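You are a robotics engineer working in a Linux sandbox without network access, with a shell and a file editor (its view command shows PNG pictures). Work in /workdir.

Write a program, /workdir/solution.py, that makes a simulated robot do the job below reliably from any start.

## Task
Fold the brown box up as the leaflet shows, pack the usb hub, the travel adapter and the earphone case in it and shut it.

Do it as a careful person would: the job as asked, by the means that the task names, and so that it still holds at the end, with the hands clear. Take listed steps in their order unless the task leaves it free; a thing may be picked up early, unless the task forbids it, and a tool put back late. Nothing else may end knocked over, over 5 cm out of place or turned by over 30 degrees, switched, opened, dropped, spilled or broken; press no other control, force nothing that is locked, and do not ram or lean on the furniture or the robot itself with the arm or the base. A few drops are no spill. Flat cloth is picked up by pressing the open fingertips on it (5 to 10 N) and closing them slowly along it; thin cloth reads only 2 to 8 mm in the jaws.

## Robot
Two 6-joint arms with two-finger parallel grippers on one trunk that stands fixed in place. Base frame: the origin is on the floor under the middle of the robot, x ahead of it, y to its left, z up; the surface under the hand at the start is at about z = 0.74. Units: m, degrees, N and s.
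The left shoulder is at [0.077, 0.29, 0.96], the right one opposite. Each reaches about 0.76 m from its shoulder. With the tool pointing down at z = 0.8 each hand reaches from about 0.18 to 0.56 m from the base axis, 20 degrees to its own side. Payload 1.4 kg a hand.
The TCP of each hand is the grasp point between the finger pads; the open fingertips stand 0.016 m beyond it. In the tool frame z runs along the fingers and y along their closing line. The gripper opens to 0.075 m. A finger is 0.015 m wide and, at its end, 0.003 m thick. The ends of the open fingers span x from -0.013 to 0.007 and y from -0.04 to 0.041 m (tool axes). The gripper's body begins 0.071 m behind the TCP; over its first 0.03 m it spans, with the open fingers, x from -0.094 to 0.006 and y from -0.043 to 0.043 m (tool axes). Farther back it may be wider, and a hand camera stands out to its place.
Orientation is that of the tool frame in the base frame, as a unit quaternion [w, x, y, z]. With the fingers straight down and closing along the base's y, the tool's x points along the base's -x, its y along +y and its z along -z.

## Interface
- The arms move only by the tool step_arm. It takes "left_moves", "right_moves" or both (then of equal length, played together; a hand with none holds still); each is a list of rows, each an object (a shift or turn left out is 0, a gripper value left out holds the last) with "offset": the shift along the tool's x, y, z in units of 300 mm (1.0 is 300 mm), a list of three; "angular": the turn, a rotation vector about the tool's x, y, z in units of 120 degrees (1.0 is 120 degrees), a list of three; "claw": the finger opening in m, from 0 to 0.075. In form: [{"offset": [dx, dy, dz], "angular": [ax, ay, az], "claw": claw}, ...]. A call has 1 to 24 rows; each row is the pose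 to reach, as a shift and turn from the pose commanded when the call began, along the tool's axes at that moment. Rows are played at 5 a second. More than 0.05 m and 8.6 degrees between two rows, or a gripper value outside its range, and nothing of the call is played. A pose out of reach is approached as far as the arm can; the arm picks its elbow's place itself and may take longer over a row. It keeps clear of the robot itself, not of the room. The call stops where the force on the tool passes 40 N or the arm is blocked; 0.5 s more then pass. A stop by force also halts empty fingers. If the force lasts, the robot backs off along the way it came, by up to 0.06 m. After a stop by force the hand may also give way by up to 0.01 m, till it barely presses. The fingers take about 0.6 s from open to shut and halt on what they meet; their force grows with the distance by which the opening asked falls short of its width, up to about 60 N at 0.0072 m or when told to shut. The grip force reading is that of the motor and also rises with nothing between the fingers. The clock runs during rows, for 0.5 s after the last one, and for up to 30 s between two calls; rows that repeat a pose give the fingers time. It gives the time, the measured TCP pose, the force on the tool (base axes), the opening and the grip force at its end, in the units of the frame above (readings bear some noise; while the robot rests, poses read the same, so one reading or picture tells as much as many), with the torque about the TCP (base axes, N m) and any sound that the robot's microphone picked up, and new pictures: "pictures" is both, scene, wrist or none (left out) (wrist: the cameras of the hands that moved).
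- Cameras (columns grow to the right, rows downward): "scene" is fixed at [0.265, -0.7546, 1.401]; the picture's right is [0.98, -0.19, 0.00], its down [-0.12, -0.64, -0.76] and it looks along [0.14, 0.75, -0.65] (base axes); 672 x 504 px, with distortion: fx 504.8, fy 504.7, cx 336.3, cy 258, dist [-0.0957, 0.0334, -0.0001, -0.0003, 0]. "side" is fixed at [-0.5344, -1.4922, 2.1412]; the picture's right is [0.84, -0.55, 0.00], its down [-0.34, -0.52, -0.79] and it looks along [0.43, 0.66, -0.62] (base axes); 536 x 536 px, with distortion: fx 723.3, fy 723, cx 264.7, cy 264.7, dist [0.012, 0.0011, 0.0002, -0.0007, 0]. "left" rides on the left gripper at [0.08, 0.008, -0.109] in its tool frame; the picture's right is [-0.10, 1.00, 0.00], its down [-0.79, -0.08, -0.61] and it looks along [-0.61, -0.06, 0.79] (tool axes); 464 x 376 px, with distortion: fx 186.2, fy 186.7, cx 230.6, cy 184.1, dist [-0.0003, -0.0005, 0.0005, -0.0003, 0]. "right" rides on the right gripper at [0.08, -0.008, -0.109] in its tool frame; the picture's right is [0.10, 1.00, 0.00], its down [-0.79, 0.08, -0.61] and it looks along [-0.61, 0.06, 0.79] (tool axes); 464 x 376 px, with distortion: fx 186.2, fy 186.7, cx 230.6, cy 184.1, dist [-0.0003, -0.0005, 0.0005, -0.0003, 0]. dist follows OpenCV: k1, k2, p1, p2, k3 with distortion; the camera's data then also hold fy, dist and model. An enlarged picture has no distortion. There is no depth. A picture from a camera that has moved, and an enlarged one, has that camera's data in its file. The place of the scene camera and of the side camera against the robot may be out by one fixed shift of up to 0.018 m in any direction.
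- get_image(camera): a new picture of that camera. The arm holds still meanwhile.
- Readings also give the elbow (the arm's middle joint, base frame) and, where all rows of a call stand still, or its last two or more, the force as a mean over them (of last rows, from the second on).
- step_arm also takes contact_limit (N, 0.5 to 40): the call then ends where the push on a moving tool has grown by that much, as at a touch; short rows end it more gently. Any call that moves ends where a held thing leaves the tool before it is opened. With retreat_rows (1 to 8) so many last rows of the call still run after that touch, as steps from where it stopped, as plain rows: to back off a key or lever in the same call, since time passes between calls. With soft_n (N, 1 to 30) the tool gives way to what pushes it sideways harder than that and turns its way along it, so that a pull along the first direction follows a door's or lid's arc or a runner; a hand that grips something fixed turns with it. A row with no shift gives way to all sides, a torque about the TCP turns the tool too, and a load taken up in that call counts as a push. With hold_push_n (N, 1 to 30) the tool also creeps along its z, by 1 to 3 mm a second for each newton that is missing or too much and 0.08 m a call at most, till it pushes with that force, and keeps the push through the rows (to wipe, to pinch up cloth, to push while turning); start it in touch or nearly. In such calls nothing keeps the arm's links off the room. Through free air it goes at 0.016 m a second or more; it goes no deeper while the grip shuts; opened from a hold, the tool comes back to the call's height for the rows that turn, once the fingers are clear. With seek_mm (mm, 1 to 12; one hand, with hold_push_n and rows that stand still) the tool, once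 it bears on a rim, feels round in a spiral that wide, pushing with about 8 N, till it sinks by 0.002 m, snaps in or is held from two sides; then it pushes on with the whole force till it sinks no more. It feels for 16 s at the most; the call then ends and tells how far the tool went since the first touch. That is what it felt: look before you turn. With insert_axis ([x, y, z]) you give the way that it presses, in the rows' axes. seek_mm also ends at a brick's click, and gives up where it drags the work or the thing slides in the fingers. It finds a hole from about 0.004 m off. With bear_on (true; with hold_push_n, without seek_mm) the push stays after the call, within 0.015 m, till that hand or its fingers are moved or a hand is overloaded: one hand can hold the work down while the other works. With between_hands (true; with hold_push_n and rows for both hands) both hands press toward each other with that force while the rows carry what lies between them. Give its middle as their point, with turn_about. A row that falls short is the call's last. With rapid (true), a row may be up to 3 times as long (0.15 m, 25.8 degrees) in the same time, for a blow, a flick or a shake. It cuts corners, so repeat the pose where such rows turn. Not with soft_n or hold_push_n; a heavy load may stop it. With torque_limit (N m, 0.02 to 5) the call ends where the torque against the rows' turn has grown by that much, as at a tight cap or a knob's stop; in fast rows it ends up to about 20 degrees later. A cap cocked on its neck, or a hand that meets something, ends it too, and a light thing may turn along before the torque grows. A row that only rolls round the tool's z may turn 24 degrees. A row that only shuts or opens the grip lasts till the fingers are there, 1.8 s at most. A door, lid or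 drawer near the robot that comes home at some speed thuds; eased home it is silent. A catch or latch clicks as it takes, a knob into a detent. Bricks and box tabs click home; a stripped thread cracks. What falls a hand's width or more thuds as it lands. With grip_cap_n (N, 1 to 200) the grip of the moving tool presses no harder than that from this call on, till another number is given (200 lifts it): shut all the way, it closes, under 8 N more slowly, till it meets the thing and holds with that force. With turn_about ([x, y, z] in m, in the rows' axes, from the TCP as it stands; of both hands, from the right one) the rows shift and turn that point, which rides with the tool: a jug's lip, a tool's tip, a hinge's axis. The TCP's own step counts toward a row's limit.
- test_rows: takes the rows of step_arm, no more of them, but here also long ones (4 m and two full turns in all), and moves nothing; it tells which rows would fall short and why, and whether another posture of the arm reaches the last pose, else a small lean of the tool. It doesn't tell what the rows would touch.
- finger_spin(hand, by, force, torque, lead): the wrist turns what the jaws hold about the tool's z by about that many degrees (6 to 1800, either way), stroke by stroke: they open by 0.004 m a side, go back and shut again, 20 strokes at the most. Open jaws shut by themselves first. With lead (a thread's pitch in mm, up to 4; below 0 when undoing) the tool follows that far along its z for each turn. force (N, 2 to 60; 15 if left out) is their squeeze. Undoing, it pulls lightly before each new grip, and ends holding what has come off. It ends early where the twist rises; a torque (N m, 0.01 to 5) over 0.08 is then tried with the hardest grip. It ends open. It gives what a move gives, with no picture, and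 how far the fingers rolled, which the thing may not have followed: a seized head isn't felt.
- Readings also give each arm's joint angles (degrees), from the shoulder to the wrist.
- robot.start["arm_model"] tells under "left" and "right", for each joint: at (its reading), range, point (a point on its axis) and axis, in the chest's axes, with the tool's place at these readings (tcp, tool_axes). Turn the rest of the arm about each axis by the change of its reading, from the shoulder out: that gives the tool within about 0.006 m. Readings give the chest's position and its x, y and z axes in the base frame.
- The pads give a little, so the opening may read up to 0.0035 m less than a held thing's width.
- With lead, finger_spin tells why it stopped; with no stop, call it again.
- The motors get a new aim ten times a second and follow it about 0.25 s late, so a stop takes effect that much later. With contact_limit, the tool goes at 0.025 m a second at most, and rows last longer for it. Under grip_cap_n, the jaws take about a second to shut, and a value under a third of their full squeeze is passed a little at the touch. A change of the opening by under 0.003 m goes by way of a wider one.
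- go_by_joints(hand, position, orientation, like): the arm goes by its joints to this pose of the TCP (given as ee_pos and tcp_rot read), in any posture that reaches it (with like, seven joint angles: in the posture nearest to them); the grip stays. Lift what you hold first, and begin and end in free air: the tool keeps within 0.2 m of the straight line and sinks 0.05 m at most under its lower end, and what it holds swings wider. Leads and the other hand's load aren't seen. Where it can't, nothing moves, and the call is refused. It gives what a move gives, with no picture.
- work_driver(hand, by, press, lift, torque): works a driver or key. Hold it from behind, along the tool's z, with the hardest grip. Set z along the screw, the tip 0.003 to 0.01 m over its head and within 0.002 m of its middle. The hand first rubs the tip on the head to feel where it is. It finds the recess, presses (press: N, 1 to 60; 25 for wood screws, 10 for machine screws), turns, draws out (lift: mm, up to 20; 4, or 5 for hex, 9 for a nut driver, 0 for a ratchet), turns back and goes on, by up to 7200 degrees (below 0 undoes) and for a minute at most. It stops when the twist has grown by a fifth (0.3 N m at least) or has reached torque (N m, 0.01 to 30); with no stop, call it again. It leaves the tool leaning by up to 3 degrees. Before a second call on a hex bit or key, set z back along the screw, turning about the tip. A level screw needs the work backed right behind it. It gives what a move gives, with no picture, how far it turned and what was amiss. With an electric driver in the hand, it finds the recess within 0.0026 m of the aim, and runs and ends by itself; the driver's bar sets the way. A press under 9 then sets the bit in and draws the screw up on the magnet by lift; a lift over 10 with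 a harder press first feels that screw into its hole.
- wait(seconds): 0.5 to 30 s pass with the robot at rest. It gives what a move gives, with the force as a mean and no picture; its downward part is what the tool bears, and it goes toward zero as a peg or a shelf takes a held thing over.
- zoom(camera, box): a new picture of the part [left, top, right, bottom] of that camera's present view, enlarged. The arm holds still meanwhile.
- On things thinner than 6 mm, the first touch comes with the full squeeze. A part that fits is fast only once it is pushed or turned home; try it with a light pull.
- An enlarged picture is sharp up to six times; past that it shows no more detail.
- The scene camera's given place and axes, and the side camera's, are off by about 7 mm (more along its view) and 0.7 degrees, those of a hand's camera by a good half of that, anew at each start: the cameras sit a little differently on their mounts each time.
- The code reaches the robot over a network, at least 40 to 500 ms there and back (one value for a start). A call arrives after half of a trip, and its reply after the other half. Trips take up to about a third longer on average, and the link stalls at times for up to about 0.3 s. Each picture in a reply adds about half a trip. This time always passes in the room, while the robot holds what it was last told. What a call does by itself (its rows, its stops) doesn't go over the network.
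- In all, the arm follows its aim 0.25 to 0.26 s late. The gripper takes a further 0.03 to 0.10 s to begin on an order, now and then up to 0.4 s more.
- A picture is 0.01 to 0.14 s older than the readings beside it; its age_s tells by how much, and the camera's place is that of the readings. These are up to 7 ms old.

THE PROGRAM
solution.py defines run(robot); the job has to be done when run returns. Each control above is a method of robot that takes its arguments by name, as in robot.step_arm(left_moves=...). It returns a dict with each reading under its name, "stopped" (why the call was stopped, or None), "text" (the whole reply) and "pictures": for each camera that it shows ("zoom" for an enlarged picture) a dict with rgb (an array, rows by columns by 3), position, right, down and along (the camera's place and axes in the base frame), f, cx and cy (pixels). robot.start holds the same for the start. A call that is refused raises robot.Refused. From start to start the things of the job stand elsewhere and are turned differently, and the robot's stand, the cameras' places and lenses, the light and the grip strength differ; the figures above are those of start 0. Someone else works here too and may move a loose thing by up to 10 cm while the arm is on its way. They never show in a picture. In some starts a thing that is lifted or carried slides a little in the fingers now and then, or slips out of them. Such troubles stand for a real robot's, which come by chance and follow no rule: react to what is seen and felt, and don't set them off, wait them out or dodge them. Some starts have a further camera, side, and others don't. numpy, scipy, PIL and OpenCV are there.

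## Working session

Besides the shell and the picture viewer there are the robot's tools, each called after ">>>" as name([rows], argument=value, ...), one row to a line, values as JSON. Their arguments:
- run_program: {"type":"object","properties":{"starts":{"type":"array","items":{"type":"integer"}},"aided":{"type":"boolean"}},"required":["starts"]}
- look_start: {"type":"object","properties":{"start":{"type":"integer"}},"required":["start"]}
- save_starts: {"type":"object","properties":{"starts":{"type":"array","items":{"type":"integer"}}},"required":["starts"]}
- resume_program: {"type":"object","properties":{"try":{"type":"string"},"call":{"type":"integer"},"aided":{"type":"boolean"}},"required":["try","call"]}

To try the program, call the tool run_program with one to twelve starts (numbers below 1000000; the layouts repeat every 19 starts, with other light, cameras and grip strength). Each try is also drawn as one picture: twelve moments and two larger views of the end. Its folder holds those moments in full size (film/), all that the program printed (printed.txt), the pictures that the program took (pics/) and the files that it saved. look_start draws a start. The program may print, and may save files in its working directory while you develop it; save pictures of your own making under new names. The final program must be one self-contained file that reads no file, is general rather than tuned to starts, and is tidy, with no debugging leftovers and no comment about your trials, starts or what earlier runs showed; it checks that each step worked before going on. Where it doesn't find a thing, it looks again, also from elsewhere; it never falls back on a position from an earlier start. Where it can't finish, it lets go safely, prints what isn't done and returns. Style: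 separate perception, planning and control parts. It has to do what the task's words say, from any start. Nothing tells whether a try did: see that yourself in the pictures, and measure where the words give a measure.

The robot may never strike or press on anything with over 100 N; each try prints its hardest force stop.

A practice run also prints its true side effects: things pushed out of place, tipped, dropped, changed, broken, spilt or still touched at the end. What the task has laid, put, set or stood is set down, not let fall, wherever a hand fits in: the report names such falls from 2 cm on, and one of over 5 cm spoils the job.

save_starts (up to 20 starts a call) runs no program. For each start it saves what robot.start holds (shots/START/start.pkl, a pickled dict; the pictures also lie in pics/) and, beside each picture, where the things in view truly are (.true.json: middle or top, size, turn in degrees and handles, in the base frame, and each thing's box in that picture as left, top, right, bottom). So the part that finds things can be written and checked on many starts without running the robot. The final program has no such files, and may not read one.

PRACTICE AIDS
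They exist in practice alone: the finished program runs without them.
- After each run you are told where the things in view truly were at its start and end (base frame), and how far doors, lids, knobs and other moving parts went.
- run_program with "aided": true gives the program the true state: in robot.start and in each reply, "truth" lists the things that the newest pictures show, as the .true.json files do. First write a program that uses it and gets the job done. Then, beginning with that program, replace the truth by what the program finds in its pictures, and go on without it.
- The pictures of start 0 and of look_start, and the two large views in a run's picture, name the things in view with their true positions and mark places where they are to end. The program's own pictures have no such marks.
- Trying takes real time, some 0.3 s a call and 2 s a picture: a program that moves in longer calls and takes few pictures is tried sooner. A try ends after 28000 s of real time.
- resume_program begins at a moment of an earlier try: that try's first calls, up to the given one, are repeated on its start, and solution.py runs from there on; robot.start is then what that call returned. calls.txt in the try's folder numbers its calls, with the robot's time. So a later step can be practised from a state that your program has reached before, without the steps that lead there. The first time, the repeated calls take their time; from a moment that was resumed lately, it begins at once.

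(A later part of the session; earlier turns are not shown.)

>>> run_program(starts=[2,6,7,8,9,11,12,14,15,16,17,18], aided=true)

```text
start 2: the program ran to its end; ended at 1719 s after 839 calls; force stops 0; side effects: none; picture: runs/096_start2/film.png
truly, at the start (base frame, m): brown box middle [0.395, -0.042, 0.741], turned -153.0 degrees; usb hub middle [0.587, 0.229, 0.749], turned 70.0 degrees; brown box inside top [0.396, -0.044, 0.743], turned -153.0 degrees; travel adapter middle [0.602, 0.04, 0.754], turned -133.0 degrees; earphone case middle [0.603, -0.16, 0.754], turned 119.0 degrees; brown box right side middle [0.299, -0.09, 0.741], turned to 0.0 degrees (shut 90.0, open 0.0); brown box right back ear middle [0.349, -0.19, 0.741], turned to 0.0 degrees (shut 90.0, open 0.0); brown box back wall middle [0.445, -0.143, 0.741], turned to -0.0 degrees (shut 90.0, open 0.0); brown box right front ear middle [0.249, 0.01, 0.741], turned to 0.0 degrees (shut 90.0, open 0.0); brown box inner wall middle [0.319, 0.109, 0.741], turned to 0.0 degrees (shut 90.0, open 0.0); brown box wall top middle [0.332, 0.084, 0.741], turned to 0.0 degrees (shut 90.0, open 0.0); brown box front wall middle [0.345, 0.058, 0.741], turned to 0.0 degrees (shut 90.0, open 0.0); brown box right lid wing middle [0.408, -0.285, 0.742], turned to -0.0 degrees (shut 90.0, open 0.0); brown box lid middle [0.493, -0.239, 0.742], turned to 0.0 degrees (shut 90.0, open 0.0); brown box left side middle [0.491, 0.005, 0.742], turned to -0.0 degrees (shut 90.0, open 0.0); brown box left back ear middle [0.541, -0.095, 0.742], turned to 0.0 degrees (shut 90.0, open 0.0)
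truly, at the end (base frame, m): brown box middle [0.394, 0.018, 0.741], turned -178.0 degrees; usb hub middle [0.392, -0.019, 0.752], turned -178.0 degrees; brown box inside top [0.394, 0.016, 0.743], turned -178.0 degrees; travel adapter middle [0.425, 0.05, 0.757], turned -87.0 degrees; earphone case middle [0.356, 0.038, 0.755], turned 2.0 degrees; brown box wall top middle [0.392, 0.101, 0.793], turned to 77.7 degrees (shut 90.0, open 0.0); brown box right front ear middle [0.339, 0.1, 0.767], turned to 89.6 degrees (shut 90.0, open 0.0); brown box front wall middle [0.392, 0.105, 0.767], turned to 89.6 degrees (shut 90.0, open 0.0); brown box inner wall middle [0.392, 0.098, 0.769], turned to 101.3 degrees (shut 90.0, open 0.0); brown box lid flap middle [0.392, 0.094, 0.765], turned to 88.3 degrees (shut 90.0, open 0.0); brown box right back ear middle [0.344, -0.067, 0.767], turned to 89.8 degrees (shut 90.0, open 0.0); door lever middle [0.089, 0.514, 1.021], turned to -0.0 degrees (shut 0.0, open 40.0); brown box left front ear middle [0.444, 0.103, 0.767], turned to 89.6 degrees (shut 90.0, open 0.0); brown box back wall middle [0.397, -0.068, 0.767], turned to 90.3 degrees (shut 90.0, open 0.0); brown box left back ear middle [0.45, -0.064, 0.767], turned to 89.8 degrees (shut 90.0, open 0.0); lattice grid middle [0.412, -0.545, 0.749], turned 0.0 degrees
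truly, parts that move: brown box right side turns from 90 (shut) to 0 (open) degrees: 0 at the start, 0 to 143.4 on the way, 89.5 at the end; brown box right back ear turns from 90 (shut) to 0 (open) degrees: 0 at the start, -19.8 to 154.5 on the way, 89.8 at the end; brown box back wall turns from 90 (shut) to 0 (open) degrees: -0 at the start, -1.9 to 90.5 on the way, 90.3 at the end; brown box right front ear turns from 90 (shut) to 0 (open) degrees: 0 at the start, -19.8 to 153.3 on the way, 89.6 at the end; brown box inner wall turns from 90 (shut) to 0 (open) degrees: 0 at the start, 0 to 138.6 on the way, 101.3 at the end; brown box wall top turns from 90 (shut) to 0 (open) degrees: 0 at the start, 0 to 80.2 on the way, 77.7 at the end; brown box front wall turns from 90 (shut) to 0 (open) degrees: 0 at the start, -0.2 to 90.6 on the way, 89.6 at the end; brown box right lid wing turns from 90 (shut) to 0 (open) degrees: -0 at the start, -0 to 157.9 on the way, 89.2 at the end
ok 839

start 6: the program ran to its end; ended at 252 s after 125 calls; force stops 0; side effects: none; picture: runs/096_start6/film.png
truly, at the start (base frame, m): brown box middle [0.304, 0.0, 0.741], turned -157.0 degrees; usb hub middle [0.51, 0.148, 0.749], turned 61.0 degrees; brown box inside top [0.304, -0.001, 0.743], turned -157.0 degrees; travel adapter middle [0.516, 0.047, 0.754], turned 24.0 degrees; earphone case middle [0.594, -0.173, 0.752], turned 66.0 degrees; brown box left front ear middle [0.359, 0.145, 0.741], turned to -0.0 degrees (shut 90.0, open 0.0); brown box back wall middle [0.347, -0.103, 0.741], turned to -0.0 degrees (shut 90.0, open 0.0); brown box right back ear middle [0.248, -0.144, 0.741], turned to 0.0 degrees (shut 90.0, open 0.0);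 brown box lid middle [0.388, -0.202, 0.741], turned to 0.0 degrees (shut 90.0, open 0.0); brown box wall top middle [0.249, 0.13, 0.741], turned to -0.0 degrees (shut 90.0, open 0.0); brown box front wall middle [0.26, 0.104, 0.741], turned to -0.0 degrees (shut 90.0, open 0.0); brown box right lid wing middle [0.3, -0.242, 0.741], turned to 0.0 degrees (shut 90.0, open 0.0); brown box inner wall middle [0.238, 0.157, 0.741], turned to 0.0 degrees (shut 90.0, open 0.0); brown box right side middle [0.205, -0.041, 0.741], turned to -0.0 degrees (shut 90.0, open 0.0); brown box left side middle [0.402, 0.042, 0.741], turned to -0.0 degrees (shut 90.0, open 0.0); brown box left back ear middle [0.445, -0.061, 0.741], turned to 0.0 degrees (shut 90.0, open 0.0)
truly, at the end (base frame, m): brown box middle [0.304, 0.0, 0.742], turned -157.0 degrees; usb hub middle [0.499, 0.334, 0.749], turned 0.0 degrees; brown box inside top [0.304, -0.001, 0.743], turned -157.0 degrees; travel adapter middle [0.372, 0.333, 0.754], turned -1.0 degrees; earphone case middle [0.472, 0.422, 0.752], turned -1.0 degrees; brown box right lid wing middle [0.3, -0.242, 0.742], turned to 0.0 degrees (shut 90.0, open 0.0); brown box lid flap middle [0.428, -0.296, 0.742], turned to 0.0 degrees (shut 90.0, open 0.0); brown box lid middle [0.388, -0.202, 0.741], turned to 0.0 degrees (shut 90.0, open 0.0); lattice grid middle [0.362, -0.445, 0.749], turned 0.0 degrees; brown box inner wall middle [0.238, 0.157, 0.742], turned to 0.0 degrees (shut 90.0, open 0.0); brown box left front ear middle [0.359, 0.145, 0.742], turned to 0.0 degrees (shut 90.0, open 0.0); brown box right back ear middle [0.248, -0.144, 0.742], turned to 0.0 degrees (shut 90.0, open 0.0); brown box wall top middle [0.249,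 0.13, 0.741], turned to 0.0 degrees (shut 90.0, open 0.0); brown box back wall middle [0.347, -0.103, 0.742], turned to -0.0 degrees (shut 90.0, open 0.0); brown box front wall middle [0.26, 0.104, 0.741], turned to 0.0 degrees (shut 90.0, open 0.0); brown box left lid wing middle [0.479, -0.168, 0.742], turned to 0.0 degrees (shut 90.0, open 0.0)
truly, parts that move: brown box left front ear turns from 90 (shut) to 0 (open) degrees: -0 at the start, -0 to -0 on the way, 0 at the end; brown box back wall turns from 90 (shut) to 0 (open) degrees: -0 at the start, -0 to -0 on the way, -0 at the end; brown box right back ear turns from 90 (shut) to 0 (open) degrees: 0 at the start, 0 to 0 on the way, 0 at the end; brown box lid turns from 90 (shut) to 0 (open) degrees: 0 at the start, 0 to 0 on the way, 0 at the end; brown box wall top turns from 90 (shut) to 0 (open) degrees: -0 at the start, -0 to -0 on the way, 0 at the end; brown box front wall turns from 90 (shut) to 0 (open) degrees: -0 at the start, -0 to -0 on the way, 0 at the end; brown box right lid wing turns from 90 (shut) to 0 (open) degrees: 0 at the start, 0 to 0 on the way, 0 at the end; brown box inner wall turns from 90 (shut) to 0 (open) degrees: 0 at the start, 0 to 0 on the way, 0 at the end
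FAILED make room Trouble('a pose is out of reach')

start 7: the program ran to its end; ended at 1124 s after 502 calls; force stops 1, the hardest at 40 N; side effects: none; picture: runs/096_start7/film.png
truly, at the start (base frame, m): brown box middle [0.366, 0.018, 0.741], turned 166.0 degrees; usb hub middle [0.527, 0.242, 0.749], turned 126.0 degrees; brown box inside top [0.365, 0.016, 0.743], turned 166.0 degrees; travel adapter middle [0.53, -0.091, 0.754], turned -51.0 degrees; earphone case middle [0.533, -0.241, 0.752], turned -70.0 degrees; brown box back wall middle [0.338, -0.091, 0.741], turned to -0.0 degrees (shut 90.0, open 0.0); brown box lid middle [0.311, -0.195, 0.741], turned to 0.0 degrees (shut 90.0, open 0.0); brown box right back ear middle [0.235, -0.064, 0.741], turned to 0.0 degrees (shut 90.0, open 0.0); brown box right lid wing middle [0.217, -0.174, 0.741], turned to 0.0 degrees (shut 90.0, open 0.0); brown box right front ear middle [0.29, 0.153, 0.741], turned to -0.0 degrees (shut 90.0, open 0.0); brown box left back ear middle [0.442, -0.117, 0.741], turned to 0.0 degrees (shut 90.0, open 0.0); brown box left lid wing middle [0.404, -0.222, 0.741], turned to 0.0 degrees (shut 90.0, open 0.0); brown box front wall middle [0.394, 0.127, 0.741], turned to -0.0 degrees (shut 90.0, open 0.0); brown box wall top middle [0.401, 0.155, 0.741], turned to -0.0 degrees (shut 90.0, open 0.0); brown box right side middle [0.262, 0.044, 0.741], turned to -0.0 degrees (shut 90.0, open 0.0); brown box inner wall middle [0.408, 0.182, 0.741], turned to -0.0 degrees (shut 90.0, open 0.0)
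truly, at the end (base frame, m): brown box middle [0.389, 0.055, 0.741], turned -178.0 degrees; usb hub middle [0.492, 0.337, 0.749], turned 180.0 degrees; brown box inside top [0.389, 0.053, 0.743], turned -178.0 degrees; travel adapter middle [0.373, 0.333, 0.754], turned 1.0 degrees; earphone case middle [0.264, 0.367, 0.752], turned 80.0 degrees; brown box inner wall middle [0.386, 0.186, 0.788], turned to 84.3 degrees (shut 90.0, open 0.0); brown box lid flap middle [0.398, -0.266, 0.741], turned to 0.1 degrees (shut 90.0, open 0.0); brown box wall top middle [0.386, 0.192, 0.762], turned to 3.3 degrees (shut 90.0, open 0.0); brown box right lid wing middle [0.299, -0.17, 0.742], turned to 0.2 degrees (shut 90.0, open 0.0); brown box right front ear middle [0.333, 0.138, 0.769], turned to 86.8 degrees (shut 90.0, open 0.0); brown box front wall middle [0.386, 0.165, 0.751], turned to 22.4 degrees (shut 90.0, open 0.0); brown box lid middle [0.396, -0.164, 0.742], turned to -0.5 degrees (shut 90.0, open 0.0); brown box left front ear middle [0.442, 0.144, 0.769], turned to 80.8 degrees (shut 90.0, open 0.0); lattice grid middle [0.362, -0.495, 0.749], turned 0.0 degrees; brown box left lid wing middle [0.492, -0.165, 0.742], turned to 0.1 degrees (shut 90.0, open 0.0); brown box right side middle [0.306, 0.053, 0.767], turned to 85.5 degrees (shut 90.0, open 0.0)
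truly, parts that move: brown box back wall turns from 90 (shut) to 0 (open) degrees: -0 at the start, -0.2 to 1 on the way, 0.4 at the end; brown box lid turns from 90 (shut) to 0 (open) degrees: 0 at the start, -0.6 to 0.1 on the way, -0.5 at the end; brown box right back ear turns from 90 (shut) to 0 (open) degrees: 0 at the start, -21.9 to 156.5 on the way, 91.1 at the end; brown box right lid wing turns from 90 (shut) to 0 (open) degrees: 0 at the start, 0 to 0.2 on the way, 0.2 at the end; brown box right front ear turns from 90 (shut) to 0 (open) degrees: -0 at the start, -21.9 to 149.6 on the way, 86.8 at the end; brown box left back ear turns from 90 (shut) to 0 (open) degrees: 0 at the start, -18.5 to 156.2 on the way, 90.9 at the end; brown box left lid wing turns from 90 (shut) to 0 (open) degrees: 0 at the start, 0 to 0.2 on the way, 0.1 at the end; brown box front wall turns from 90 (shut) to 0 (open) degrees: -0 at the start, -0.2 to 49.2 on the way, 22.4 at the end
FAILED lock the front wall Trouble("the front wall isn't rolled in")

start 8: the program ran to its end; ended at 1492 s after 708 calls; force stops 0; side effects: none; picture: runs/096_start8/film.png
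truly, at the start (base frame, m): brown box middle [0.315, 0.004, 0.741], turned -169.0 degrees; usb hub middle [0.467, 0.342, 0.749], turned 60.0 degrees; brown box inside top [0.315, 0.002, 0.743], turned -169.0 degrees; travel adapter middle [0.531, 0.153, 0.754], turned -97.0 degrees; earphone case middle [0.534, -0.095, 0.752], turned 6.0 degrees; brown box inner wall middle [0.283, 0.171, 0.741], turned to 0.0 degrees (shut 90.0, open 0.0); brown box wall top middle [0.288, 0.143, 0.741], turned to -0.0 degrees (shut 90.0, open 0.0); brown box right side middle [0.209, -0.016, 0.741], turned to -0.0 degrees (shut 90.0, open 0.0); brown box front wall middle [0.294, 0.114, 0.741], turned to -0.0 degrees (shut 90.0, open 0.0); brown box right back ear middle [0.23, -0.126, 0.741], turned to 0.0 degrees (shut 90.0, open 0.0); brown box back wall middle [0.335, -0.106, 0.741], turned to -0.0 degrees (shut 90.0, open 0.0); brown box left front ear middle [0.399, 0.134, 0.741], turned to -0.0 degrees (shut 90.0, open 0.0); brown box right front ear middle [0.188, 0.095, 0.741], turned to -0.0 degrees (shut 90.0, open 0.0); brown box left side middle [0.42, 0.024, 0.741], turned to -0.0 degrees (shut 90.0, open 0.0); brown box left back ear middle [0.44, -0.086, 0.741], turned to 0.0 degrees (shut 90.0, open 0.0); brown box right lid wing middle [0.261, -0.233, 0.741], turned to 0.0 degrees (shut 90.0, open 0.0)
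truly, at the end (base frame, m): brown box middle [0.388, 0.061, 0.741], turned 176.0 degrees; brown box inside top [0.387, 0.059, 0.743], turned 176.0 degrees; travel adapter middle [0.422, 0.09, 0.757], turned 86.0 degrees; earphone case middle [0.356, 0.086, 0.755], turned -5.0 degrees; brown box wall top middle [0.394, 0.144, 0.793], turned to 77.3 degrees (shut 90.0, open 0.0); brown box front wall middle [0.394, 0.147, 0.767], turned to 89.6 degrees (shut 90.0, open 0.0); lattice grid middle [0.362, -0.445, 0.749], turned 0.0 degrees; brown box inner wall middle [0.394, 0.14, 0.769], turned to 101.7 degrees (shut 90.0, open 0.0); brown box lid flap middle [0.393, 0.135, 0.765], turned to 85.1 degrees (shut 90.0, open 0.0); brown box left front ear middle [0.446, 0.14, 0.767], turned to 89.6 degrees (shut 90.0, open 0.0); brown box right side middle [0.306, 0.067, 0.767], turned to 89.8 degrees (shut 90.0, open 0.0); brown box right lid wing middle [0.31, 0.062, 0.769], turned to 89.4 degrees (shut 90.0, open 0.0); brown box lid middle [0.387, 0.053, 0.789], turned to 94.6 degrees (shut 90.0, open 0.0); brown box right back ear middle [0.328, -0.019, 0.767], turned to 89.5 degrees (shut 90.0, open 0.0); brown box back wall middle [0.381, -0.027, 0.767], turned to 87.7 degrees (shut 90.0, open 0.0); brown box left lid wing middle [0.463, 0.05, 0.769], turned to 91.8 degrees (shut 90.0, open 0.0)
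truly, parts that move: brown box inner wall turns from 90 (shut) to 0 (open) degrees: 0 at the start, 0 to 139.3 on the way, 101.7 at the end; brown box wall top turns from 90 (shut) to 0 (open) degrees: -0 at the start, -0 to 80.1 on the way, 77.3 at the end; brown box right side turns from 90 (shut) to 0 (open) degrees: -0 at the start, -0 to 145.4 on the way, 89.8 at the end; brown box front wall turns from 90 (shut) to 0 (open) degrees: -0 at the start, -0.2 to 90.6 on the way, 89.6 at the end; brown box right back ear turns from 90 (shut) to 0 (open) degrees: 0 at the start, -25.4 to 153.3 on the way, 89.5 at the end; brown box back wall turns from 90 (shut) to 0 (open) degrees: -0 at the start, -1.8 to 90.5 on the way, 87.7 at the end; brown box left front ear turns from 90 (shut) to 0 (open) degrees: -0 at the start, -23.3 to 144.6 on the way, 89.6 at the end; brown box right front ear turns from 90 (shut) to 0 (open) degrees: -0 at the start, -25.4 to 146 on the way, 89.6 at the end
ok 708

start 9: the program ran to its end; ended at 191 s after 120 calls; force stops 0; side effects: none; picture: runs/096_start9/film.png
truly, at the start (base frame, m): brown box middle [0.309, 0.004, 0.741], turned 147.0 degrees; usb hub middle [0.525, 0.104, 0.749], turned -177.0 degrees; brown box inside top [0.308, 0.003, 0.743], turned 147.0 degrees; travel adapter middle [0.509, -0.044, 0.754], turned 167.0 degrees; earphone case middle [0.454, -0.265, 0.752], turned 38.0 degrees; brown box left back ear middle [0.337, -0.148, 0.741], turned to 0.0 degrees (shut 90.0, open 0.0); brown box right front ear middle [0.281, 0.157, 0.741], turned to -0.0 degrees (shut 90.0, open 0.0); brown box front wall middle [0.371, 0.098, 0.741], turned to -0.0 degrees (shut 90.0,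 open 0.0); brown box wall top middle [0.387, 0.122, 0.741], turned to -0.0 degrees (shut 90.0, open 0.0); brown box inner wall middle [0.402, 0.146, 0.741], turned to -0.0 degrees (shut 90.0, open 0.0); brown box right side middle [0.22, 0.063, 0.741], turned to -0.0 degrees (shut 90.0, open 0.0); brown box left side middle [0.399, -0.055, 0.741], turned to -0.0 degrees (shut 90.0, open 0.0); brown box left lid wing middle [0.268, -0.235, 0.741], turned to 0.0 degrees (shut 90.0, open 0.0); brown box back wall middle [0.248, -0.09, 0.741], turned to -0.0 degrees (shut 90.0, open 0.0); brown box lid middle [0.189, -0.179, 0.741], turned to -0.0 degrees (shut 90.0, open 0.0); brown box left front ear middle [0.46, 0.039, 0.741], turned to -0.0 degrees (shut 90.0, open 0.0)
truly, at the end (base frame, m): brown box middle [0.309, 0.004, 0.742], turned 147.0 degrees; usb hub middle [0.491, 0.333, 0.749], turned -180.0 degrees; brown box inside top [0.308, 0.003, 0.743], turned 147.0 degrees; travel adapter middle [0.356, 0.331, 0.754], turned -180.0 degrees; brown box left lid wing middle [0.268, -0.235, 0.742], turned to 0.0 degrees (shut 90.0, open 0.0); brown box right front ear middle [0.281, 0.157, 0.741], turned to 0.0 degrees (shut 90.0, open 0.0); brown box left back ear middle [0.337, -0.148, 0.742], turned to 0.0 degrees (shut 90.0, open 0.0); brown box lid middle [0.189, -0.179, 0.741], turned to 0.0 degrees (shut 90.0, open 0.0); brown box lid flap middle [0.133, -0.265, 0.741], turned to 0.0 degrees (shut 90.0, open 0.0); brown box inner wall middle [0.401, 0.146, 0.742], turned to -0.0 degrees (shut 90.0, open 0.0); brown box wall top middle [0.386, 0.122, 0.742], turned to -0.0 degrees (shut 90.0, open 0.0); lattice grid middle [0.362, -0.495, 0.749], turned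 0.0 degrees; brown box front wall middle [0.37, 0.098, 0.742], turned to 0.0 degrees (shut 90.0, open 0.0); brown box back wall middle [0.247, -0.09, 0.742], turned to -0.0 degrees (shut 90.0, open 0.0); brown box right side middle [0.219, 0.063, 0.741], turned to -0.0 degrees (shut 90.0, open 0.0); brown box right lid wing middle [0.106, -0.129, 0.741], turned to -0.0 degrees (shut 90.0, open 0.0)
truly, parts that move: brown box left back ear turns from 90 (shut) to 0 (open) degrees: 0 at the start, 0 to 0 on the way, 0 at the end; brown box right front ear turns from 90 (shut) to 0 (open) degrees: -0 at the start, -0 to -0 on the way, 0 at the end; brown box front wall turns from 90 (shut) to 0 (open) degrees: -0 at the start, -0 to -0 on the way, 0 at the end; brown box wall top turns from 90 (shut) to 0 (open) degrees: -0 at the start, -0 to -0 on the way, -0 at the end; brown box inner wall turns from 90 (shut) to 0 (open) degrees: -0 at the start, -0 to -0 on the way, -0 at the end; brown box right side turns from 90 (shut) to 0 (open) degrees: -0 at the start, -0 to -0 on the way, -0 at the end; brown box left side turns from 90 (shut) to 0 (open) degrees: -0 at the start, -0 to -0 on the way, -0 at the end; brown box left lid wing turns from 90 (shut) to 0 (open) degrees: 0 at the start, 0 to 0 on the way, 0 at the end
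FAILED make room Trouble('a pose is out of reach')

start 11: the program ran to its end; ended at 1264 s after 564 calls; force stops 0; side effects: kit box left front ear is still touched; kit box inner is still touched; picture: runs/096_start11/film.png
truly, at the start (base frame, m): brown box middle [0.341, 0.015, 0.741], turned -173.0 degrees; usb hub middle [0.574, 0.154, 0.749], turned -62.0 degrees; brown box inside top [0.341, 0.014, 0.743], turned -173.0 degrees; travel adapter middle [0.476, 0.306, 0.754], turned -91.0 degrees; earphone case middle [0.573, -0.025, 0.752], turned 65.0 degrees; brown box inner wall middle [0.321, 0.184, 0.741], turned to -0.0 degrees (shut 90.0, open 0.0); brown box back wall middle [0.354, -0.096, 0.741], turned to -0.0 degrees (shut 90.0, open 0.0); brown box wall top middle [0.324, 0.155, 0.741], turned to -0.0 degrees (shut 90.0, open 0.0); brown box right back ear middle [0.248, -0.108, 0.741], turned to 0.0 degrees (shut 90.0, open 0.0); brown box front wall middle [0.328, 0.127, 0.741], turned to -0.0 degrees (shut 90.0, open 0.0); brown box left front ear middle [0.434, 0.14, 0.741], turned to -0.0 degrees (shut 90.0, open 0.0); brown box lid middle [0.367, -0.202, 0.741], turned to 0.0 degrees (shut 90.0, open 0.0); brown box right lid wing middle [0.271, -0.217, 0.741], turned to 0.0 degrees (shut 90.0, open 0.0); brown box right side middle [0.234, 0.003, 0.741], turned to -0.0 degrees (shut 90.0, open 0.0); brown box left back ear middle [0.46, -0.083, 0.741], turned to 0.0 degrees (shut 90.0, open 0.0); brown box right front ear middle [0.221, 0.114, 0.741], turned to -0.0 degrees (shut 90.0, open 0.0)
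truly, at the end (base frame, m): brown box middle [0.342, 0.218, 0.86], turned -170.0 degrees; usb hub middle [0.358, 0.382, 0.749], turned -1.0 degrees; brown box inside top [0.341, 0.216, 0.861], turned -170.0 degrees; travel adapter middle [0.487, 0.331, 0.754], turned 179.0 degrees; earphone case middle [0.584, 0.37, 0.752], turned -1.0 degrees; brown box inner wall middle [0.292, 0.325, 0.916], turned to 67.7 degrees (shut 90.0, open 0.0); brown box left front ear middle [0.368, 0.306, 0.936], turned to 80.7 degrees (shut 90.0, open 0.0); brown box wall top middle [0.3, 0.342, 0.897], turned to 29.7 degrees (shut 90.0, open 0.0); brown box front wall middle [0.312, 0.321, 0.882], turned to 27.3 degrees (shut 90.0, open 0.0); brown box right front ear middle [0.265, 0.288, 0.866], turned to 85.0 degrees (shut 90.0, open 0.0); brown box left side middle [0.416, 0.228, 0.924], turned to 55.7 degrees (shut 90.0, open 0.0); brown box right side middle [0.259, 0.2, 0.843], turned to 89.2 degrees (shut 90.0, open 0.0); brown box left back ear middle [0.407, 0.14, 0.918], turned to 89.0 degrees (shut 90.0, open 0.0); brown box right back ear middle [0.303, 0.124, 0.848], turned to 90.1 degrees (shut 90.0, open 0.0); brown box back wall middle [0.368, 0.109, 0.846], turned to -3.6 degrees (shut 90.0, open 0.0); brown box lid flap middle [0.425, -0.088, 0.804], turned to 0.0 degrees (shut 90.0, open 0.0)
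truly, parts that move: brown box inner wall turns from 90 (shut) to 0 (open) degrees: -0 at the start, -0 to 139.2 on the way, 67.7 at the end; brown box back wall turns from 90 (shut) to 0 (open) degrees: -0 at the start, -7.7 to 5 on the way, -3.6 at the end; brown box wall top turns from 90 (shut) to 0 (open) degrees: -0 at the start, -0.2 to 65.3 on the way, 29.7 at the end; brown box right back ear turns from 90 (shut) to 0 (open) degrees: 0 at the start, -60.8 to 156.7 on the way, 90.1 at the end; brown box front wall turns from 90 (shut) to 0 (open) degrees: -0 at the start, -0.6 to 90.6 on the way, 27.3 at the end; brown box left front ear turns from 90 (shut) to 0 (open) degrees: -0 at the start, -21.5 to 144.8 on the way, 80.7 at the end; brown box lid turns from 90 (shut) to 0 (open) degrees: 0 at the start, -2.5 to 5.9 on the way, 0.4 at the end; brown box right lid wing turns from 90 (shut) to 0 (open) degrees: 0 at the start, 0 to 1.5 on the way, 1.5 at the end
FAILED lock the front wall Trouble("the box isn't to be seen")

start 12: the program ran to its end; ended at 2320 s after 1191 calls; force stops 0; side effects: none; picture: runs/096_start12/film.png
truly, at the start (base frame, m): brown box middle [0.355, 0.055, 0.741], turned 169.0 degrees; usb hub middle [0.532, 0.189, 0.749], turned 80.0 degrees; brown box inside top [0.355, 0.054, 0.743], turned 169.0 degrees; travel adapter middle [0.547, -0.201, 0.754], turned -66.0 degrees; earphone case middle [0.515, 0.053, 0.754], turned -49.0 degrees; brown box front wall middle [0.377, 0.166, 0.741], turned to 0.0 degrees (shut 90.0, open 0.0); brown box back wall middle [0.334, -0.055, 0.741], turned to -0.0 degrees (shut 90.0, open 0.0); brown box wall top middle [0.383, 0.194, 0.741], turned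 to 0.0 degrees (shut 90.0, open 0.0); brown box inner wall middle [0.388, 0.222, 0.741], turned to 0.0 degrees (shut 90.0, open 0.0); brown box lid middle [0.313, -0.16, 0.741], turned to -0.0 degrees (shut 90.0, open 0.0); brown box right front ear middle [0.272, 0.186, 0.741], turned to 0.0 degrees (shut 90.0, open 0.0); brown box right back ear middle [0.229, -0.034, 0.741], turned to 0.0 degrees (shut 90.0, open 0.0); brown box left back ear middle [0.439, -0.075, 0.742], turned to 0.0 degrees (shut 90.0, open 0.0); brown box right lid wing middle [0.218, -0.144, 0.741], turned to 0.0 degrees (shut 90.0, open 0.0); brown box left lid wing middle [0.408, -0.182, 0.741], turned to 0.0 degrees (shut 90.0, open 0.0); brown box left front ear middle [0.482, 0.145, 0.742], turned to 0.0 degrees (shut 90.0, open 0.0)
truly, at the end (base frame, m): brown box middle [0.386, 0.058, 0.741], turned 178.0 degrees; usb hub middle [0.381, 0.018, 0.752], turned -2.0 degrees; brown box inside top [0.386, 0.056, 0.743], turned 178.0 degrees; travel adapter middle [0.415, 0.085, 0.757], turned -2.0 degrees; earphone case middle [0.361, 0.304, 0.752], turned 0.0 degrees; brown box lid flap middle [0.379, -0.208, 0.88], turned to 55.1 degrees (shut 90.0, open 0.0); brown box right lid wing middle [0.304, -0.129, 0.833], turned to 89.5 degrees (shut 90.0, open 0.0); brown box lid middle [0.381, -0.139, 0.814], turned to -0.6 degrees (shut 90.0, open 0.0); brown box wall top middle [0.389, 0.141, 0.793], turned to 77.9 degrees (shut 90.0, open 0.0); brown box right front ear middle [0.336, 0.143, 0.768], turned to 89.6 degrees (shut 90.0, open 0.0); brown box front wall middle [0.389, 0.145, 0.767], turned to 89.6 degrees (shut 90.0, open 0.0); brown box left lid wing middle [0.459, -0.134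, 0.833], turned to 88.5 degrees (shut 90.0, open 0.0); brown box inner wall middle [0.389, 0.138, 0.769], turned to 101.2 degrees (shut 90.0, open 0.0); brown box left front ear middle [0.441, 0.14, 0.767], turned to 89.6 degrees (shut 90.0, open 0.0); lattice grid middle [0.362, -0.495, 0.749], turned 0.0 degrees; brown box right side middle [0.304, 0.06, 0.767], turned to 88.6 degrees (shut 90.0, open 0.0)
truly, parts that move: brown box front wall turns from 90 (shut) to 0 (open) degrees: 0 at the start, -0.2 to 90.6 on the way, 89.6 at the end; brown box back wall turns from 90 (shut) to 0 (open) degrees: -0 at the start, -1.5 to 33.7 on the way, 33.7 at the end; brown box wall top turns from 90 (shut) to 0 (open) degrees: 0 at the start, 0 to 80.4 on the way, 77.9 at the end; brown box inner wall turns from 90 (shut) to 0 (open) degrees: 0 at the start, 0 to 137.5 on the way, 101.2 at the end; brown box lid turns from 90 (shut) to 0 (open) degrees: -0 at the start, -1.6 to 4.5 on the way, -0.6 at the end; brown box right front ear turns from 90 (shut) to 0 (open) degrees: 0 at the start, -16.5 to 146 on the way, 89.6 at the end; brown box right back ear turns from 90 (shut) to 0 (open) degrees: 0 at the start, -16.4 to 157.3 on the way, 90.4 at the end; brown box left back ear turns from 90 (shut) to 0 (open) degrees: 0 at the start, -23.4 to 155.9 on the way, 89.7 at the end
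FAILED pack the items Trouble("the items don't stay in the box")

start 14: the program ran to its end; ended at 1028 s after 460 calls; force stops 0; side effects: none; picture: runs/096_start14/film.png
truly, at the start (base frame, m): brown box middle [0.381, 0.022, 0.742], turned -162.0 degrees; usb hub middle [0.549, -0.068, 0.752], turned 108.0 degrees; brown box inside top [0.381, 0.02, 0.743], turned -162.0 degrees; travel adapter middle [0.558, -0.278, 0.756], turned -99.0 degrees; earphone case middle [0.489, -0.25, 0.755], turned 83.0 degrees; lattice grid middle [0.362, -0.545, 0.749], turned 0.0 degrees; brown box right front ear middle [0.244, 0.095, 0.742], turned to -0.0 degrees (shut 90.0, open 0.0); brown box right side middle [0.279, -0.012, 0.742], turned to -0.0 degrees (shut 90.0, open 0.0); brown box front wall middle [0.345, 0.128, 0.742], turned to -0.0 degrees (shut 90.0, open 0.0); brown box wall top middle [0.336, 0.156, 0.742], turned to -0.0 degrees (shut 90.0, open 0.0); brown box inner wall middle [0.327, 0.183, 0.742], turned to -0.0 degrees (shut 90.0, open 0.0); brown box right back ear middle [0.315, -0.118, 0.741], turned to 0.0 degrees (shut 90.0, open 0.0); brown box left front ear middle [0.447, 0.163, 0.741], turned to 0.0 degrees (shut 90.0, open 0.0); brown box left side middle [0.482, 0.056, 0.741], turned to -0.0 degrees (shut 90.0, open 0.0); brown box back wall middle [0.416, -0.085, 0.741], turned to -0.0 degrees (shut 90.0, open 0.0); brown box right lid wing middle [0.359, -0.22, 0.741], turned to 0.0 degrees (shut 90.0, open 0.0)
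truly, at the end (base frame, m): brown box middle [0.423, -0.023, 0.742], turned 168.0 degrees; usb hub middle [0.519, 0.302, 0.749], turned 180.0 degrees; brown box inside top [0.422, -0.025, 0.743], turned 168.0 degrees; travel adapter middle [0.399, 0.303, 0.754], turned 1.0 degrees; earphone case middle [0.296, 0.303, 0.752], turned 78.0 degrees; brown box lid flap middle [0.358, -0.339, 0.742], turned to 0.1 degrees (shut 90.0, open 0.0); brown box right lid wing middle [0.283, -0.222, 0.742], turned to 0.2 degrees (shut 90.0, open 0.0); brown box lid middle [0.379, -0.238, 0.741], turned to -0.0 degrees (shut 90.0, open 0.0); brown box right back ear middle [0.315, -0.115, 0.767], turned to -6.0 degrees (shut 90.0, open 0.0); brown box left lid wing middle [0.473, -0.261, 0.742], turned to 0.7 degrees (shut 90.0, open 0.0); brown box right front ear middle [0.366, 0.103, 0.767], turned to 6.9 degrees (shut 90.0, open 0.0); brown box back wall middle [0.4, -0.133, 0.741], turned to 0.0 degrees (shut 90.0, open 0.0); brown box inner wall middle [0.456, 0.141, 0.751], turned to 19.7 degrees (shut 90.0, open 0.0); brown box left back ear middle [0.463, -0.116, 0.772], turned to 90.8 degrees (shut 90.0, open 0.0); brown box wall top middle [0.451, 0.115, 0.742], turned to 2.0 degrees (shut 90.0, open 0.0); lattice grid middle [0.362, -0.545, 0.749], turned 0.0 degrees
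truly, parts that move: brown box right front ear turns from 90 (shut) to 0 (open) degrees: -0 at the start, -19 to 18 on the way, 6.9 at the end; brown box right side turns from 90 (shut) to 0 (open) degrees: -0 at the start, -0 to 143.1 on the way, 84.6 at the end; brown box front wall turns from 90 (shut) to 0 (open) degrees: -0 at the start, -4.7 to 0.4 on the way, -0 at the end; brown box wall top turns from 90 (shut) to 0 (open) degrees: -0 at the start, -0 to 13.1 on the way, 2 at the end; brown box inner wall turns from 90 (shut) to 0 (open) degrees: -0 at the start, -0 to 44.6 on the way, 19.7 at the end; brown box right back ear turns from 90 (shut) to 0 (open) degrees: 0 at the start, -19 to 0.2 on the way, -6 at the end; brown box left front ear turns from 90 (shut) to 0 (open) degrees: 0 at the start, -13.9 to 149 on the way, 85.2 at the end; brown box left side turns from 90 (shut) to 0 (open) degrees: -0 at the start, -0 to 141.3 on the way, 78.7 at the end
FAILED fold in a near ear Trouble("the near front ear isn't folded in")

start 15: the program ran to its end; ended at 1007 s after 437 calls; force stops 0; side effects: none; picture: runs/096_start15/film.png
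truly, at the start (base frame, m): brown box middle [0.372, 0.149, 0.742], turned -161.0 degrees; usb hub middle [0.513, 0.419, 0.749], turned 18.0 degrees; brown box inside top [0.373, 0.148, 0.743], turned -161.0 degrees; travel adapter middle [0.546, 0.028, 0.756], turned 121.0 degrees; earphone case middle [0.518, -0.13, 0.755], turned 125.0 degrees; brown box wall top middle [0.327, 0.283, 0.742], turned to 0.0 degrees (shut 90.0, open 0.0); brown box inner wall middle [0.318, 0.31, 0.742], turned to 0.0 degrees (shut 90.0, open 0.0); lattice grid middle [0.362, -0.395, 0.749], turned 0.0 degrees; brown box front wall middle [0.336, 0.256, 0.742], turned to -0.0 degrees (shut 90.0, open 0.0); brown box left front ear middle [0.438, 0.29, 0.741], turned to 0.0 degrees (shut 90.0, open 0.0); brown box right front ear middle [0.235, 0.222, 0.742], turned to -0.0 degrees (shut 90.0, open 0.0); brown box left side middle [0.474, 0.183, 0.741], turned to 0.0 degrees (shut 90.0, open 0.0); brown box right side middle [0.271, 0.115, 0.742], turned to -0.0 degrees (shut 90.0, open 0.0); brown box back wall middle [0.408, 0.043, 0.741], turned to -0.0 degrees (shut 90.0, open 0.0); brown box left back ear middle [0.509, 0.077, 0.741], turned to 0.0 degrees (shut 90.0, open 0.0); brown box right back ear middle [0.306, 0.009, 0.742], turned to 0.0 degrees (shut 90.0, open 0.0)
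truly, at the end (base frame, m): brown box middle [0.419, 0.028, 0.742], turned 166.0 degrees; usb hub middle [0.513, 0.419, 0.749], turned 18.0 degrees; brown box inside top [0.419, 0.027, 0.743], turned 166.0 degrees; travel adapter middle [0.355, 0.415, 0.754], turned -162.0 degrees; earphone case middle [0.51, 0.332, 0.752], turned -179.0 degrees; brown box lid flap middle [0.341, -0.284, 0.742], turned to 0.2 degrees (shut 90.0, open 0.0); lattice grid middle [0.359, -0.405, 0.749], turned -2.0 degrees; brown box right front ear middle [0.368, 0.157, 0.767], turned to 5.9 degrees (shut 90.0, open 0.0); brown box lid middle [0.366, -0.184, 0.741], turned to 0.0 degrees (shut 90.0, open 0.0); brown box right lid wing middle [0.271, -0.164, 0.742], turned to 0.3 degrees (shut 90.0, open 0.0); brown box left lid wing middle [0.459, -0.211, 0.742], turned to 0.5 degrees (shut 90.0, open 0.0); brown box inner wall middle [0.46, 0.192, 0.747], turned to 11.1 degrees (shut 90.0, open 0.0); brown box wall top middle [0.454, 0.165, 0.742], turned to 1.8 degrees (shut 90.0, open 0.0); brown box front wall middle [0.447, 0.137, 0.741], turned to -0.0 degrees (shut 90.0, open 0.0); brown box right back ear middle [0.307, -0.059, 0.767], turned to -7.8 degrees (shut 90.0, open 0.0); brown box right side middle [0.338, 0.049, 0.767], turned to 85.1 degrees (shut 90.0, open 0.0)
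truly, parts that move: brown box wall top turns from 90 (shut) to 0 (open) degrees: 0 at the start, 0 to 10.8 on the way, 1.8 at the end; brown box inner wall turns from 90 (shut) to 0 (open) degrees: 0 at the start, 0 to 30.6 on the way, 11.1 at the end; brown box front wall turns from 90 (shut) to 0 (open) degrees: -0 at the start, -4.7 to 0.4 on the way, -0 at the end; brown box left front ear turns from 90 (shut) to 0 (open) degrees: 0 at the start, -18 to 145.2 on the way, 83.5 at the end; brown box right front ear turns from 90 (shut) to 0 (open) degrees: -0 at the start, -21.4 to 17.9 on the way, 5.9 at the end; brown box left side turns from 90 (shut) to 0 (open) degrees: 0 at the start, 0 to 142.7 on the way, 80.2 at the end; brown box right side turns from 90 (shut) to 0 (open) degrees: -0 at the start, -0 to 143.9 on the way, 85.1 at the end; brown box back wall turns from 90 (shut) to 0 (open) degrees: -0 at the start, -0.3 to 1.2 on the way, -0 at the end
FAILED fold in a near ear Trouble("the near front ear isn't folded in")

start 16: the program ran to its end; ended at 1201 s after 589 calls; force stops 0; side effects: none; picture: runs/096_start16/film.png
truly, at the start (base frame, m): brown box middle [0.355, -0.095, 0.742], turned -168.0 degrees; usb hub middle [0.513, 0.123, 0.749], turned -105.0 degrees; brown box inside top [0.356, -0.097, 0.743], turned -168.0 degrees; travel adapter middle [0.546, -0.008, 0.754], turned 177.0 degrees; earphone case middle [0.516, -0.25, 0.754], turned -59.0 degrees; brown box back wall middle [0.378, -0.205, 0.742], turned to -0.0 degrees (shut 90.0, open 0.0); brown box right back ear middle [0.273, -0.226, 0.741], turned to 0.0 degrees (shut 90.0, open 0.0); brown box inner wall middle [0.32, 0.071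, 0.742], turned to -0.0 degrees (shut 90.0, open 0.0); brown box wall top middle [0.326, 0.043, 0.742], turned to -0.0 degrees (shut 90.0, open 0.0); brown box right front ear middle [0.227, -0.007, 0.741], turned to 0.0 degrees (shut 90.0, open 0.0); brown box right side middle [0.25, -0.117, 0.741], turned to 0.0 degrees (shut 90.0, open 0.0); brown box front wall middle [0.332, 0.015, 0.742], turned to -0.0 degrees (shut 90.0, open 0.0); brown box lid middle [0.4, -0.31, 0.742], turned to 0.0 degrees (shut 90.0, open 0.0); brown box left back ear middle [0.483, -0.182, 0.742], turned to 0.0 degrees (shut 90.0, open 0.0); brown box right lid wing middle [0.306, -0.333, 0.742], turned to -0.0 degrees (shut 90.0, open 0.0); brown box left side middle [0.46, -0.073, 0.742], turned to -0.0 degrees (shut 90.0, open 0.0)
truly, at the end (base frame, m): brown box middle [0.383, 0.011, 0.742], turned -176.0 degrees; usb hub middle [0.512, 0.307, 0.749], turned -179.0 degrees; brown box inside top [0.383, 0.01, 0.743], turned -176.0 degrees; travel adapter middle [0.391, 0.306, 0.754], turned 180.0 degrees; earphone case middle [0.29, 0.312, 0.752], turned -100.0 degrees; brown box right lid wing middle [0.302, -0.217, 0.742], turned to 0.3 degrees (shut 90.0, open 0.0); brown box lid flap middle [0.405, -0.31, 0.742], turned to 0.2 degrees (shut 90.0, open 0.0); brown box lid middle [0.398, -0.207, 0.741], turned to 0.0 degrees (shut 90.0, open 0.0); brown box wall top middle [0.375, 0.129, 0.785], turned to 38.1 degrees (shut 90.0, open 0.0); brown box inner wall middle [0.377, 0.104, 0.795], turned to 76.1 degrees (shut 90.0, open 0.0); brown box front wall middle [0.376, 0.113, 0.762], turned to 52.2 degrees (shut 90.0, open 0.0); brown box right front ear middle [0.324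, 0.092, 0.768], turned to 88.0 degrees (shut 90.0, open 0.0); brown box right back ear middle [0.335, -0.075, 0.768], turned to 90.9 degrees (shut 90.0, open 0.0); brown box left lid wing middle [0.495, -0.204, 0.742], turned to 0.1 degrees (shut 90.0, open 0.0); brown box left front ear middle [0.432, 0.101, 0.769], turned to 83.6 degrees (shut 90.0, open 0.0); brown box back wall middle [0.391, -0.101, 0.742], turned to -0.0 degrees (shut 90.0, open 0.0)
truly, parts that move: brown box back wall turns from 90 (shut) to 0 (open) degrees: -0 at the start, -0.9 to 0.3 on the way, -0 at the end; brown box right back ear turns from 90 (shut) to 0 (open) degrees: 0 at the start, -27.9 to 160 on the way, 90.9 at the end; brown box inner wall turns from 90 (shut) to 0 (open) degrees: -0 at the start, -0 to 134.6 on the way, 76.1 at the end; brown box wall top turns from 90 (shut) to 0 (open) degrees: -0 at the start, -0 to 66.2 on the way, 38.1 at the end; brown box right front ear turns from 90 (shut) to 0 (open) degrees: 0 at the start, -27.9 to 148.9 on the way, 88 at the end; brown box right side turns from 90 (shut) to 0 (open) degrees: 0 at the start, 0 to 146.7 on the way, 87.2 at the end; brown box front wall turns from 90 (shut) to 0 (open) degrees: -0 at the start, -0.2 to 90.6 on the way, 52.2 at the end; brown box lid turns from 90 (shut) to 0 (open) degrees: 0 at the start, -0.3 to 0.2 on the way, 0 at the end
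FAILED lock the front wall Trouble("the tabs haven't clicked")

start 17: the program ran to its end; ended at 1590 s after 771 calls; force stops 0; side effects: none; picture: runs/096_start17/film.png
truly, at the start (base frame, m): brown box middle [0.361, 0.14, 0.742], turned 166.0 degrees; usb hub middle [0.538, 0.159, 0.751], turned 18.0 degrees; brown box inside top [0.361, 0.138, 0.743], turned 166.0 degrees; travel adapter middle [0.543, 0.067, 0.754], turned -134.0 degrees; earphone case middle [0.53, -0.146, 0.752], turned -69.0 degrees; brown box lid middle [0.308, -0.073, 0.742], turned to 0.0 degrees (shut 90.0, open 0.0); brown box right lid wing middle [0.214, -0.052, 0.741], turned to 0.0 degrees (shut 90.0, open 0.0); brown box back wall middle [0.334, 0.031, 0.742], turned to -0.0 degrees (shut 90.0, open 0.0); brown box front wall middle [0.389, 0.249, 0.742], turned to 0.0 degrees (shut 90.0, open 0.0); brown box right back ear middle [0.231, 0.058, 0.742], turned to -0.0 degrees (shut 90.0, open 0.0); brown box wall top middle [0.396, 0.277, 0.742], turned to -0.0 degrees (shut 90.0, open 0.0); brown box right front ear middle [0.285, 0.275, 0.741], turned to 0.0 degrees (shut 90.0, open 0.0); brown box lid flap middle [0.284, -0.172, 0.741], turned to 0.0 degrees (shut 90.0, open 0.0); brown box inner wall middle [0.402, 0.305, 0.742], turned to -0.0 degrees (shut 90.0, open 0.0); brown box left lid wing middle [0.401, -0.099, 0.742], turned to -0.0 degrees (shut 90.0, open 0.0); brown box right side middle [0.257, 0.166, 0.742], turned to 0.0 degrees (shut 90.0, open 0.0)
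truly, at the end (base frame, m): brown box middle [0.374, 0.059, 0.741], turned -180.0 degrees; usb hub middle [0.37, 0.021, 0.752], turned 1.0 degrees; brown box inside top [0.374, 0.057, 0.743], turned -180.0 degrees; travel adapter middle [0.404, 0.084, 0.757], turned 91.0 degrees; earphone case middle [0.339, 0.081, 0.755], turned 0.0 degrees; lattice grid middle [0.362, -0.395, 0.749], turned 0.0 degrees; brown box wall top middle [0.373, 0.142, 0.793], turned to 78.4 degrees (shut 90.0, open 0.0); brown box right front ear middle [0.321, 0.142, 0.767], turned to 89.6 degrees (shut 90.0, open 0.0); brown box front wall middle [0.373, 0.145, 0.767], turned to 89.6 degrees (shut 90.0, open 0.0); brown box inner wall middle [0.373, 0.138, 0.769], turned to 100.7 degrees (shut 90.0, open 0.0); brown box lid flap middle [0.373, 0.135, 0.765], turned to 88.1 degrees (shut 90.0, open 0.0); brown box left front ear middle [0.426, 0.142, 0.767], turned to 89.6 degrees (shut 90.0, open 0.0); brown box right side middle [0.292, 0.058, 0.767], turned to 89.5 degrees (shut 90.0, open 0.0); brown box right lid wing middle [0.297, 0.056, 0.769], turned to 89.1 degrees (shut 90.0, open 0.0); brown box lid middle [0.374, 0.054, 0.789], turned to 92.1 degrees (shut 90.0, open 0.0); brown box right back ear middle [0.321, -0.025, 0.767], turned to 89.7 degrees (shut 90.0, open 0.0)
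truly, parts that move: brown box lid turns from 90 (shut) to 0 (open) degrees: 0 at the start, -2.1 to 92.1 on the way, 92.1 at the end; brown box right lid wing turns from 90 (shut) to 0 (open) degrees: 0 at the start, 0 to 154.4 on the way, 89.1 at the end; brown box back wall turns from 90 (shut) to 0 (open) degrees: -0 at the start, -1.2 to 90.5 on the way, 90.2 at the end; brown box front wall turns from 90 (shut) to 0 (open) degrees: 0 at the start, -0.2 to 90.6 on the way, 89.6 at the end; brown box right back ear turns from 90 (shut) to 0 (open) degrees: -0 at the start, -26.9 to 156.1 on the way, 89.7 at the end; brown box wall top turns from 90 (shut) to 0 (open) degrees: -0 at the start, -0 to 80.7 on the way, 78.4 at the end; brown box right front ear turns from 90 (shut) to 0 (open) degrees: 0 at the start, -26.9 to 148.7 on the way, 89.6 at the end; brown box lid flap turns from 90 (shut) to 0 (open) degrees: 0 at the start, 0 to 111.5 on the way, 88.1 at the end
ok 771

start 18: the program ran to its end; ended at 1557 s after 732 calls; force stops 2, the hardest at 40 N; side effects: none; picture: runs/096_start18/film.png
truly, at the start (base frame, m): brown box middle [0.32, 0.05, 0.741], turned 178.0 degrees; usb hub middle [0.53, 0.223, 0.749], turned -22.0 degrees; brown box inside top [0.32, 0.049, 0.743], turned 178.0 degrees; travel adapter middle [0.522, 0.045, 0.754], turned -100.0 degrees; earphone case middle [0.527, -0.077, 0.752], turned -64.0 degrees; brown box back wall middle [0.317, -0.062, 0.741], turned to -0.0 degrees (shut 90.0, open 0.0); brown box inner wall middle [0.324, 0.22, 0.741], turned to 0.0 degrees (shut 90.0, open 0.0); brown box wall top middle [0.323, 0.192, 0.741], turned to -0.0 degrees (shut 90.0, open 0.0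); brown box front wall middle [0.323, 0.163, 0.741], turned to -0.0 degrees (shut 90.0, open 0.0); brown box lid middle [0.314, -0.169, 0.741], turned to 0.0 degrees (shut 90.0, open 0.0); brown box left back ear middle [0.424, -0.064, 0.741], turned to 0.0 degrees (shut 90.0, open 0.0); brown box right back ear middle [0.21, -0.058, 0.741], turned to 0.0 degrees (shut 90.0, open 0.0); brown box left front ear middle [0.43, 0.16, 0.741], turned to -0.0 degrees (shut 90.0, open 0.0); brown box left lid wing middle [0.41, -0.175, 0.741], turned to 0.0 degrees (shut 90.0, open 0.0); brown box right front ear middle [0.216, 0.166, 0.741], turned to -0.0 degrees (shut 90.0, open 0.0); brown box right lid wing middle [0.217, -0.169, 0.741], turned to 0.0 degrees (shut 90.0, open 0.0)
truly, at the end (base frame, m): brown box middle [0.399, 0.069, 0.741], turned 180.0 degrees; brown box inside top [0.399, 0.067, 0.743], turned 180.0 degrees; travel adapter middle [0.431, 0.095, 0.757], turned 90.0 degrees; earphone case middle [0.367, 0.089, 0.755], turned 0.0 degrees; lattice grid middle [0.362, -0.395, 0.749], turned 0.0 degrees; brown box wall top middle [0.4, 0.153, 0.793], turned to 79.1 degrees (shut 90.0, open 0.0); brown box right front ear middle [0.347, 0.153, 0.767], turned to 89.6 degrees (shut 90.0, open 0.0); brown box front wall middle [0.4, 0.156, 0.767], turned to 89.6 degrees (shut 90.0, open 0.0); brown box inner wall middle [0.4, 0.149, 0.769], turned to 99.9 degrees (shut 90.0, open 0.0); brown box lid flap middle [0.4, 0.145, 0.765], turned to 88.2 degrees (shut 90.0, open 0.0); brown box left front ear middle [0.452, 0.152, 0.767], turned to 89.6 degrees (shut 90.0, open 0.0); brown box right side middle [0.318, 0.069, 0.767], turned to 89.5 degrees (shut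 90.0, open 0.0); brown box right lid wing middle [0.322, 0.067, 0.769], turned to 88.7 degrees (shut 90.0, open 0.0); brown box lid middle [0.399, 0.064, 0.789], turned to 92.1 degrees (shut 90.0, open 0.0); brown box right back ear middle [0.346, -0.014, 0.767], turned to 89.8 degrees (shut 90.0, open 0.0); brown box left lid wing middle [0.477, 0.067, 0.769], turned to 88.0 degrees (shut 90.0, open 0.0)
truly, parts that move: brown box back wall turns from 90 (shut) to 0 (open) degrees: -0 at the start, -1.7 to 90.5 on the way, 90.3 at the end; brown box inner wall turns from 90 (shut) to 0 (open) degrees: 0 at the start, 0 to 108.6 on the way, 99.9 at the end; brown box wall top turns from 90 (shut) to 0 (open) degrees: -0 at the start, -0 to 82 on the way, 79.1 at the end; brown box front wall turns from 90 (shut) to 0 (open) degrees: -0 at the start, -0.2 to 90.1 on the way, 89.6 at the end; brown box lid turns from 90 (shut) to 0 (open) degrees: 0 at the start, -0.6 to 92.1 on the way, 92.1 at the end; brown box left back ear turns from 90 (shut) to 0 (open) degrees: 0 at the start, -19.5 to 156.6 on the way, 89.8 at the end; brown box right back ear turns from 90 (shut) to 0 (open) degrees: 0 at the start, -18.5 to 157.6 on the way, 89.8 at the end; brown box left front ear turns from 90 (shut) to 0 (open) degrees: -0 at the start, -19.6 to 146 on the way, 89.6 at the end
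ok 732
```

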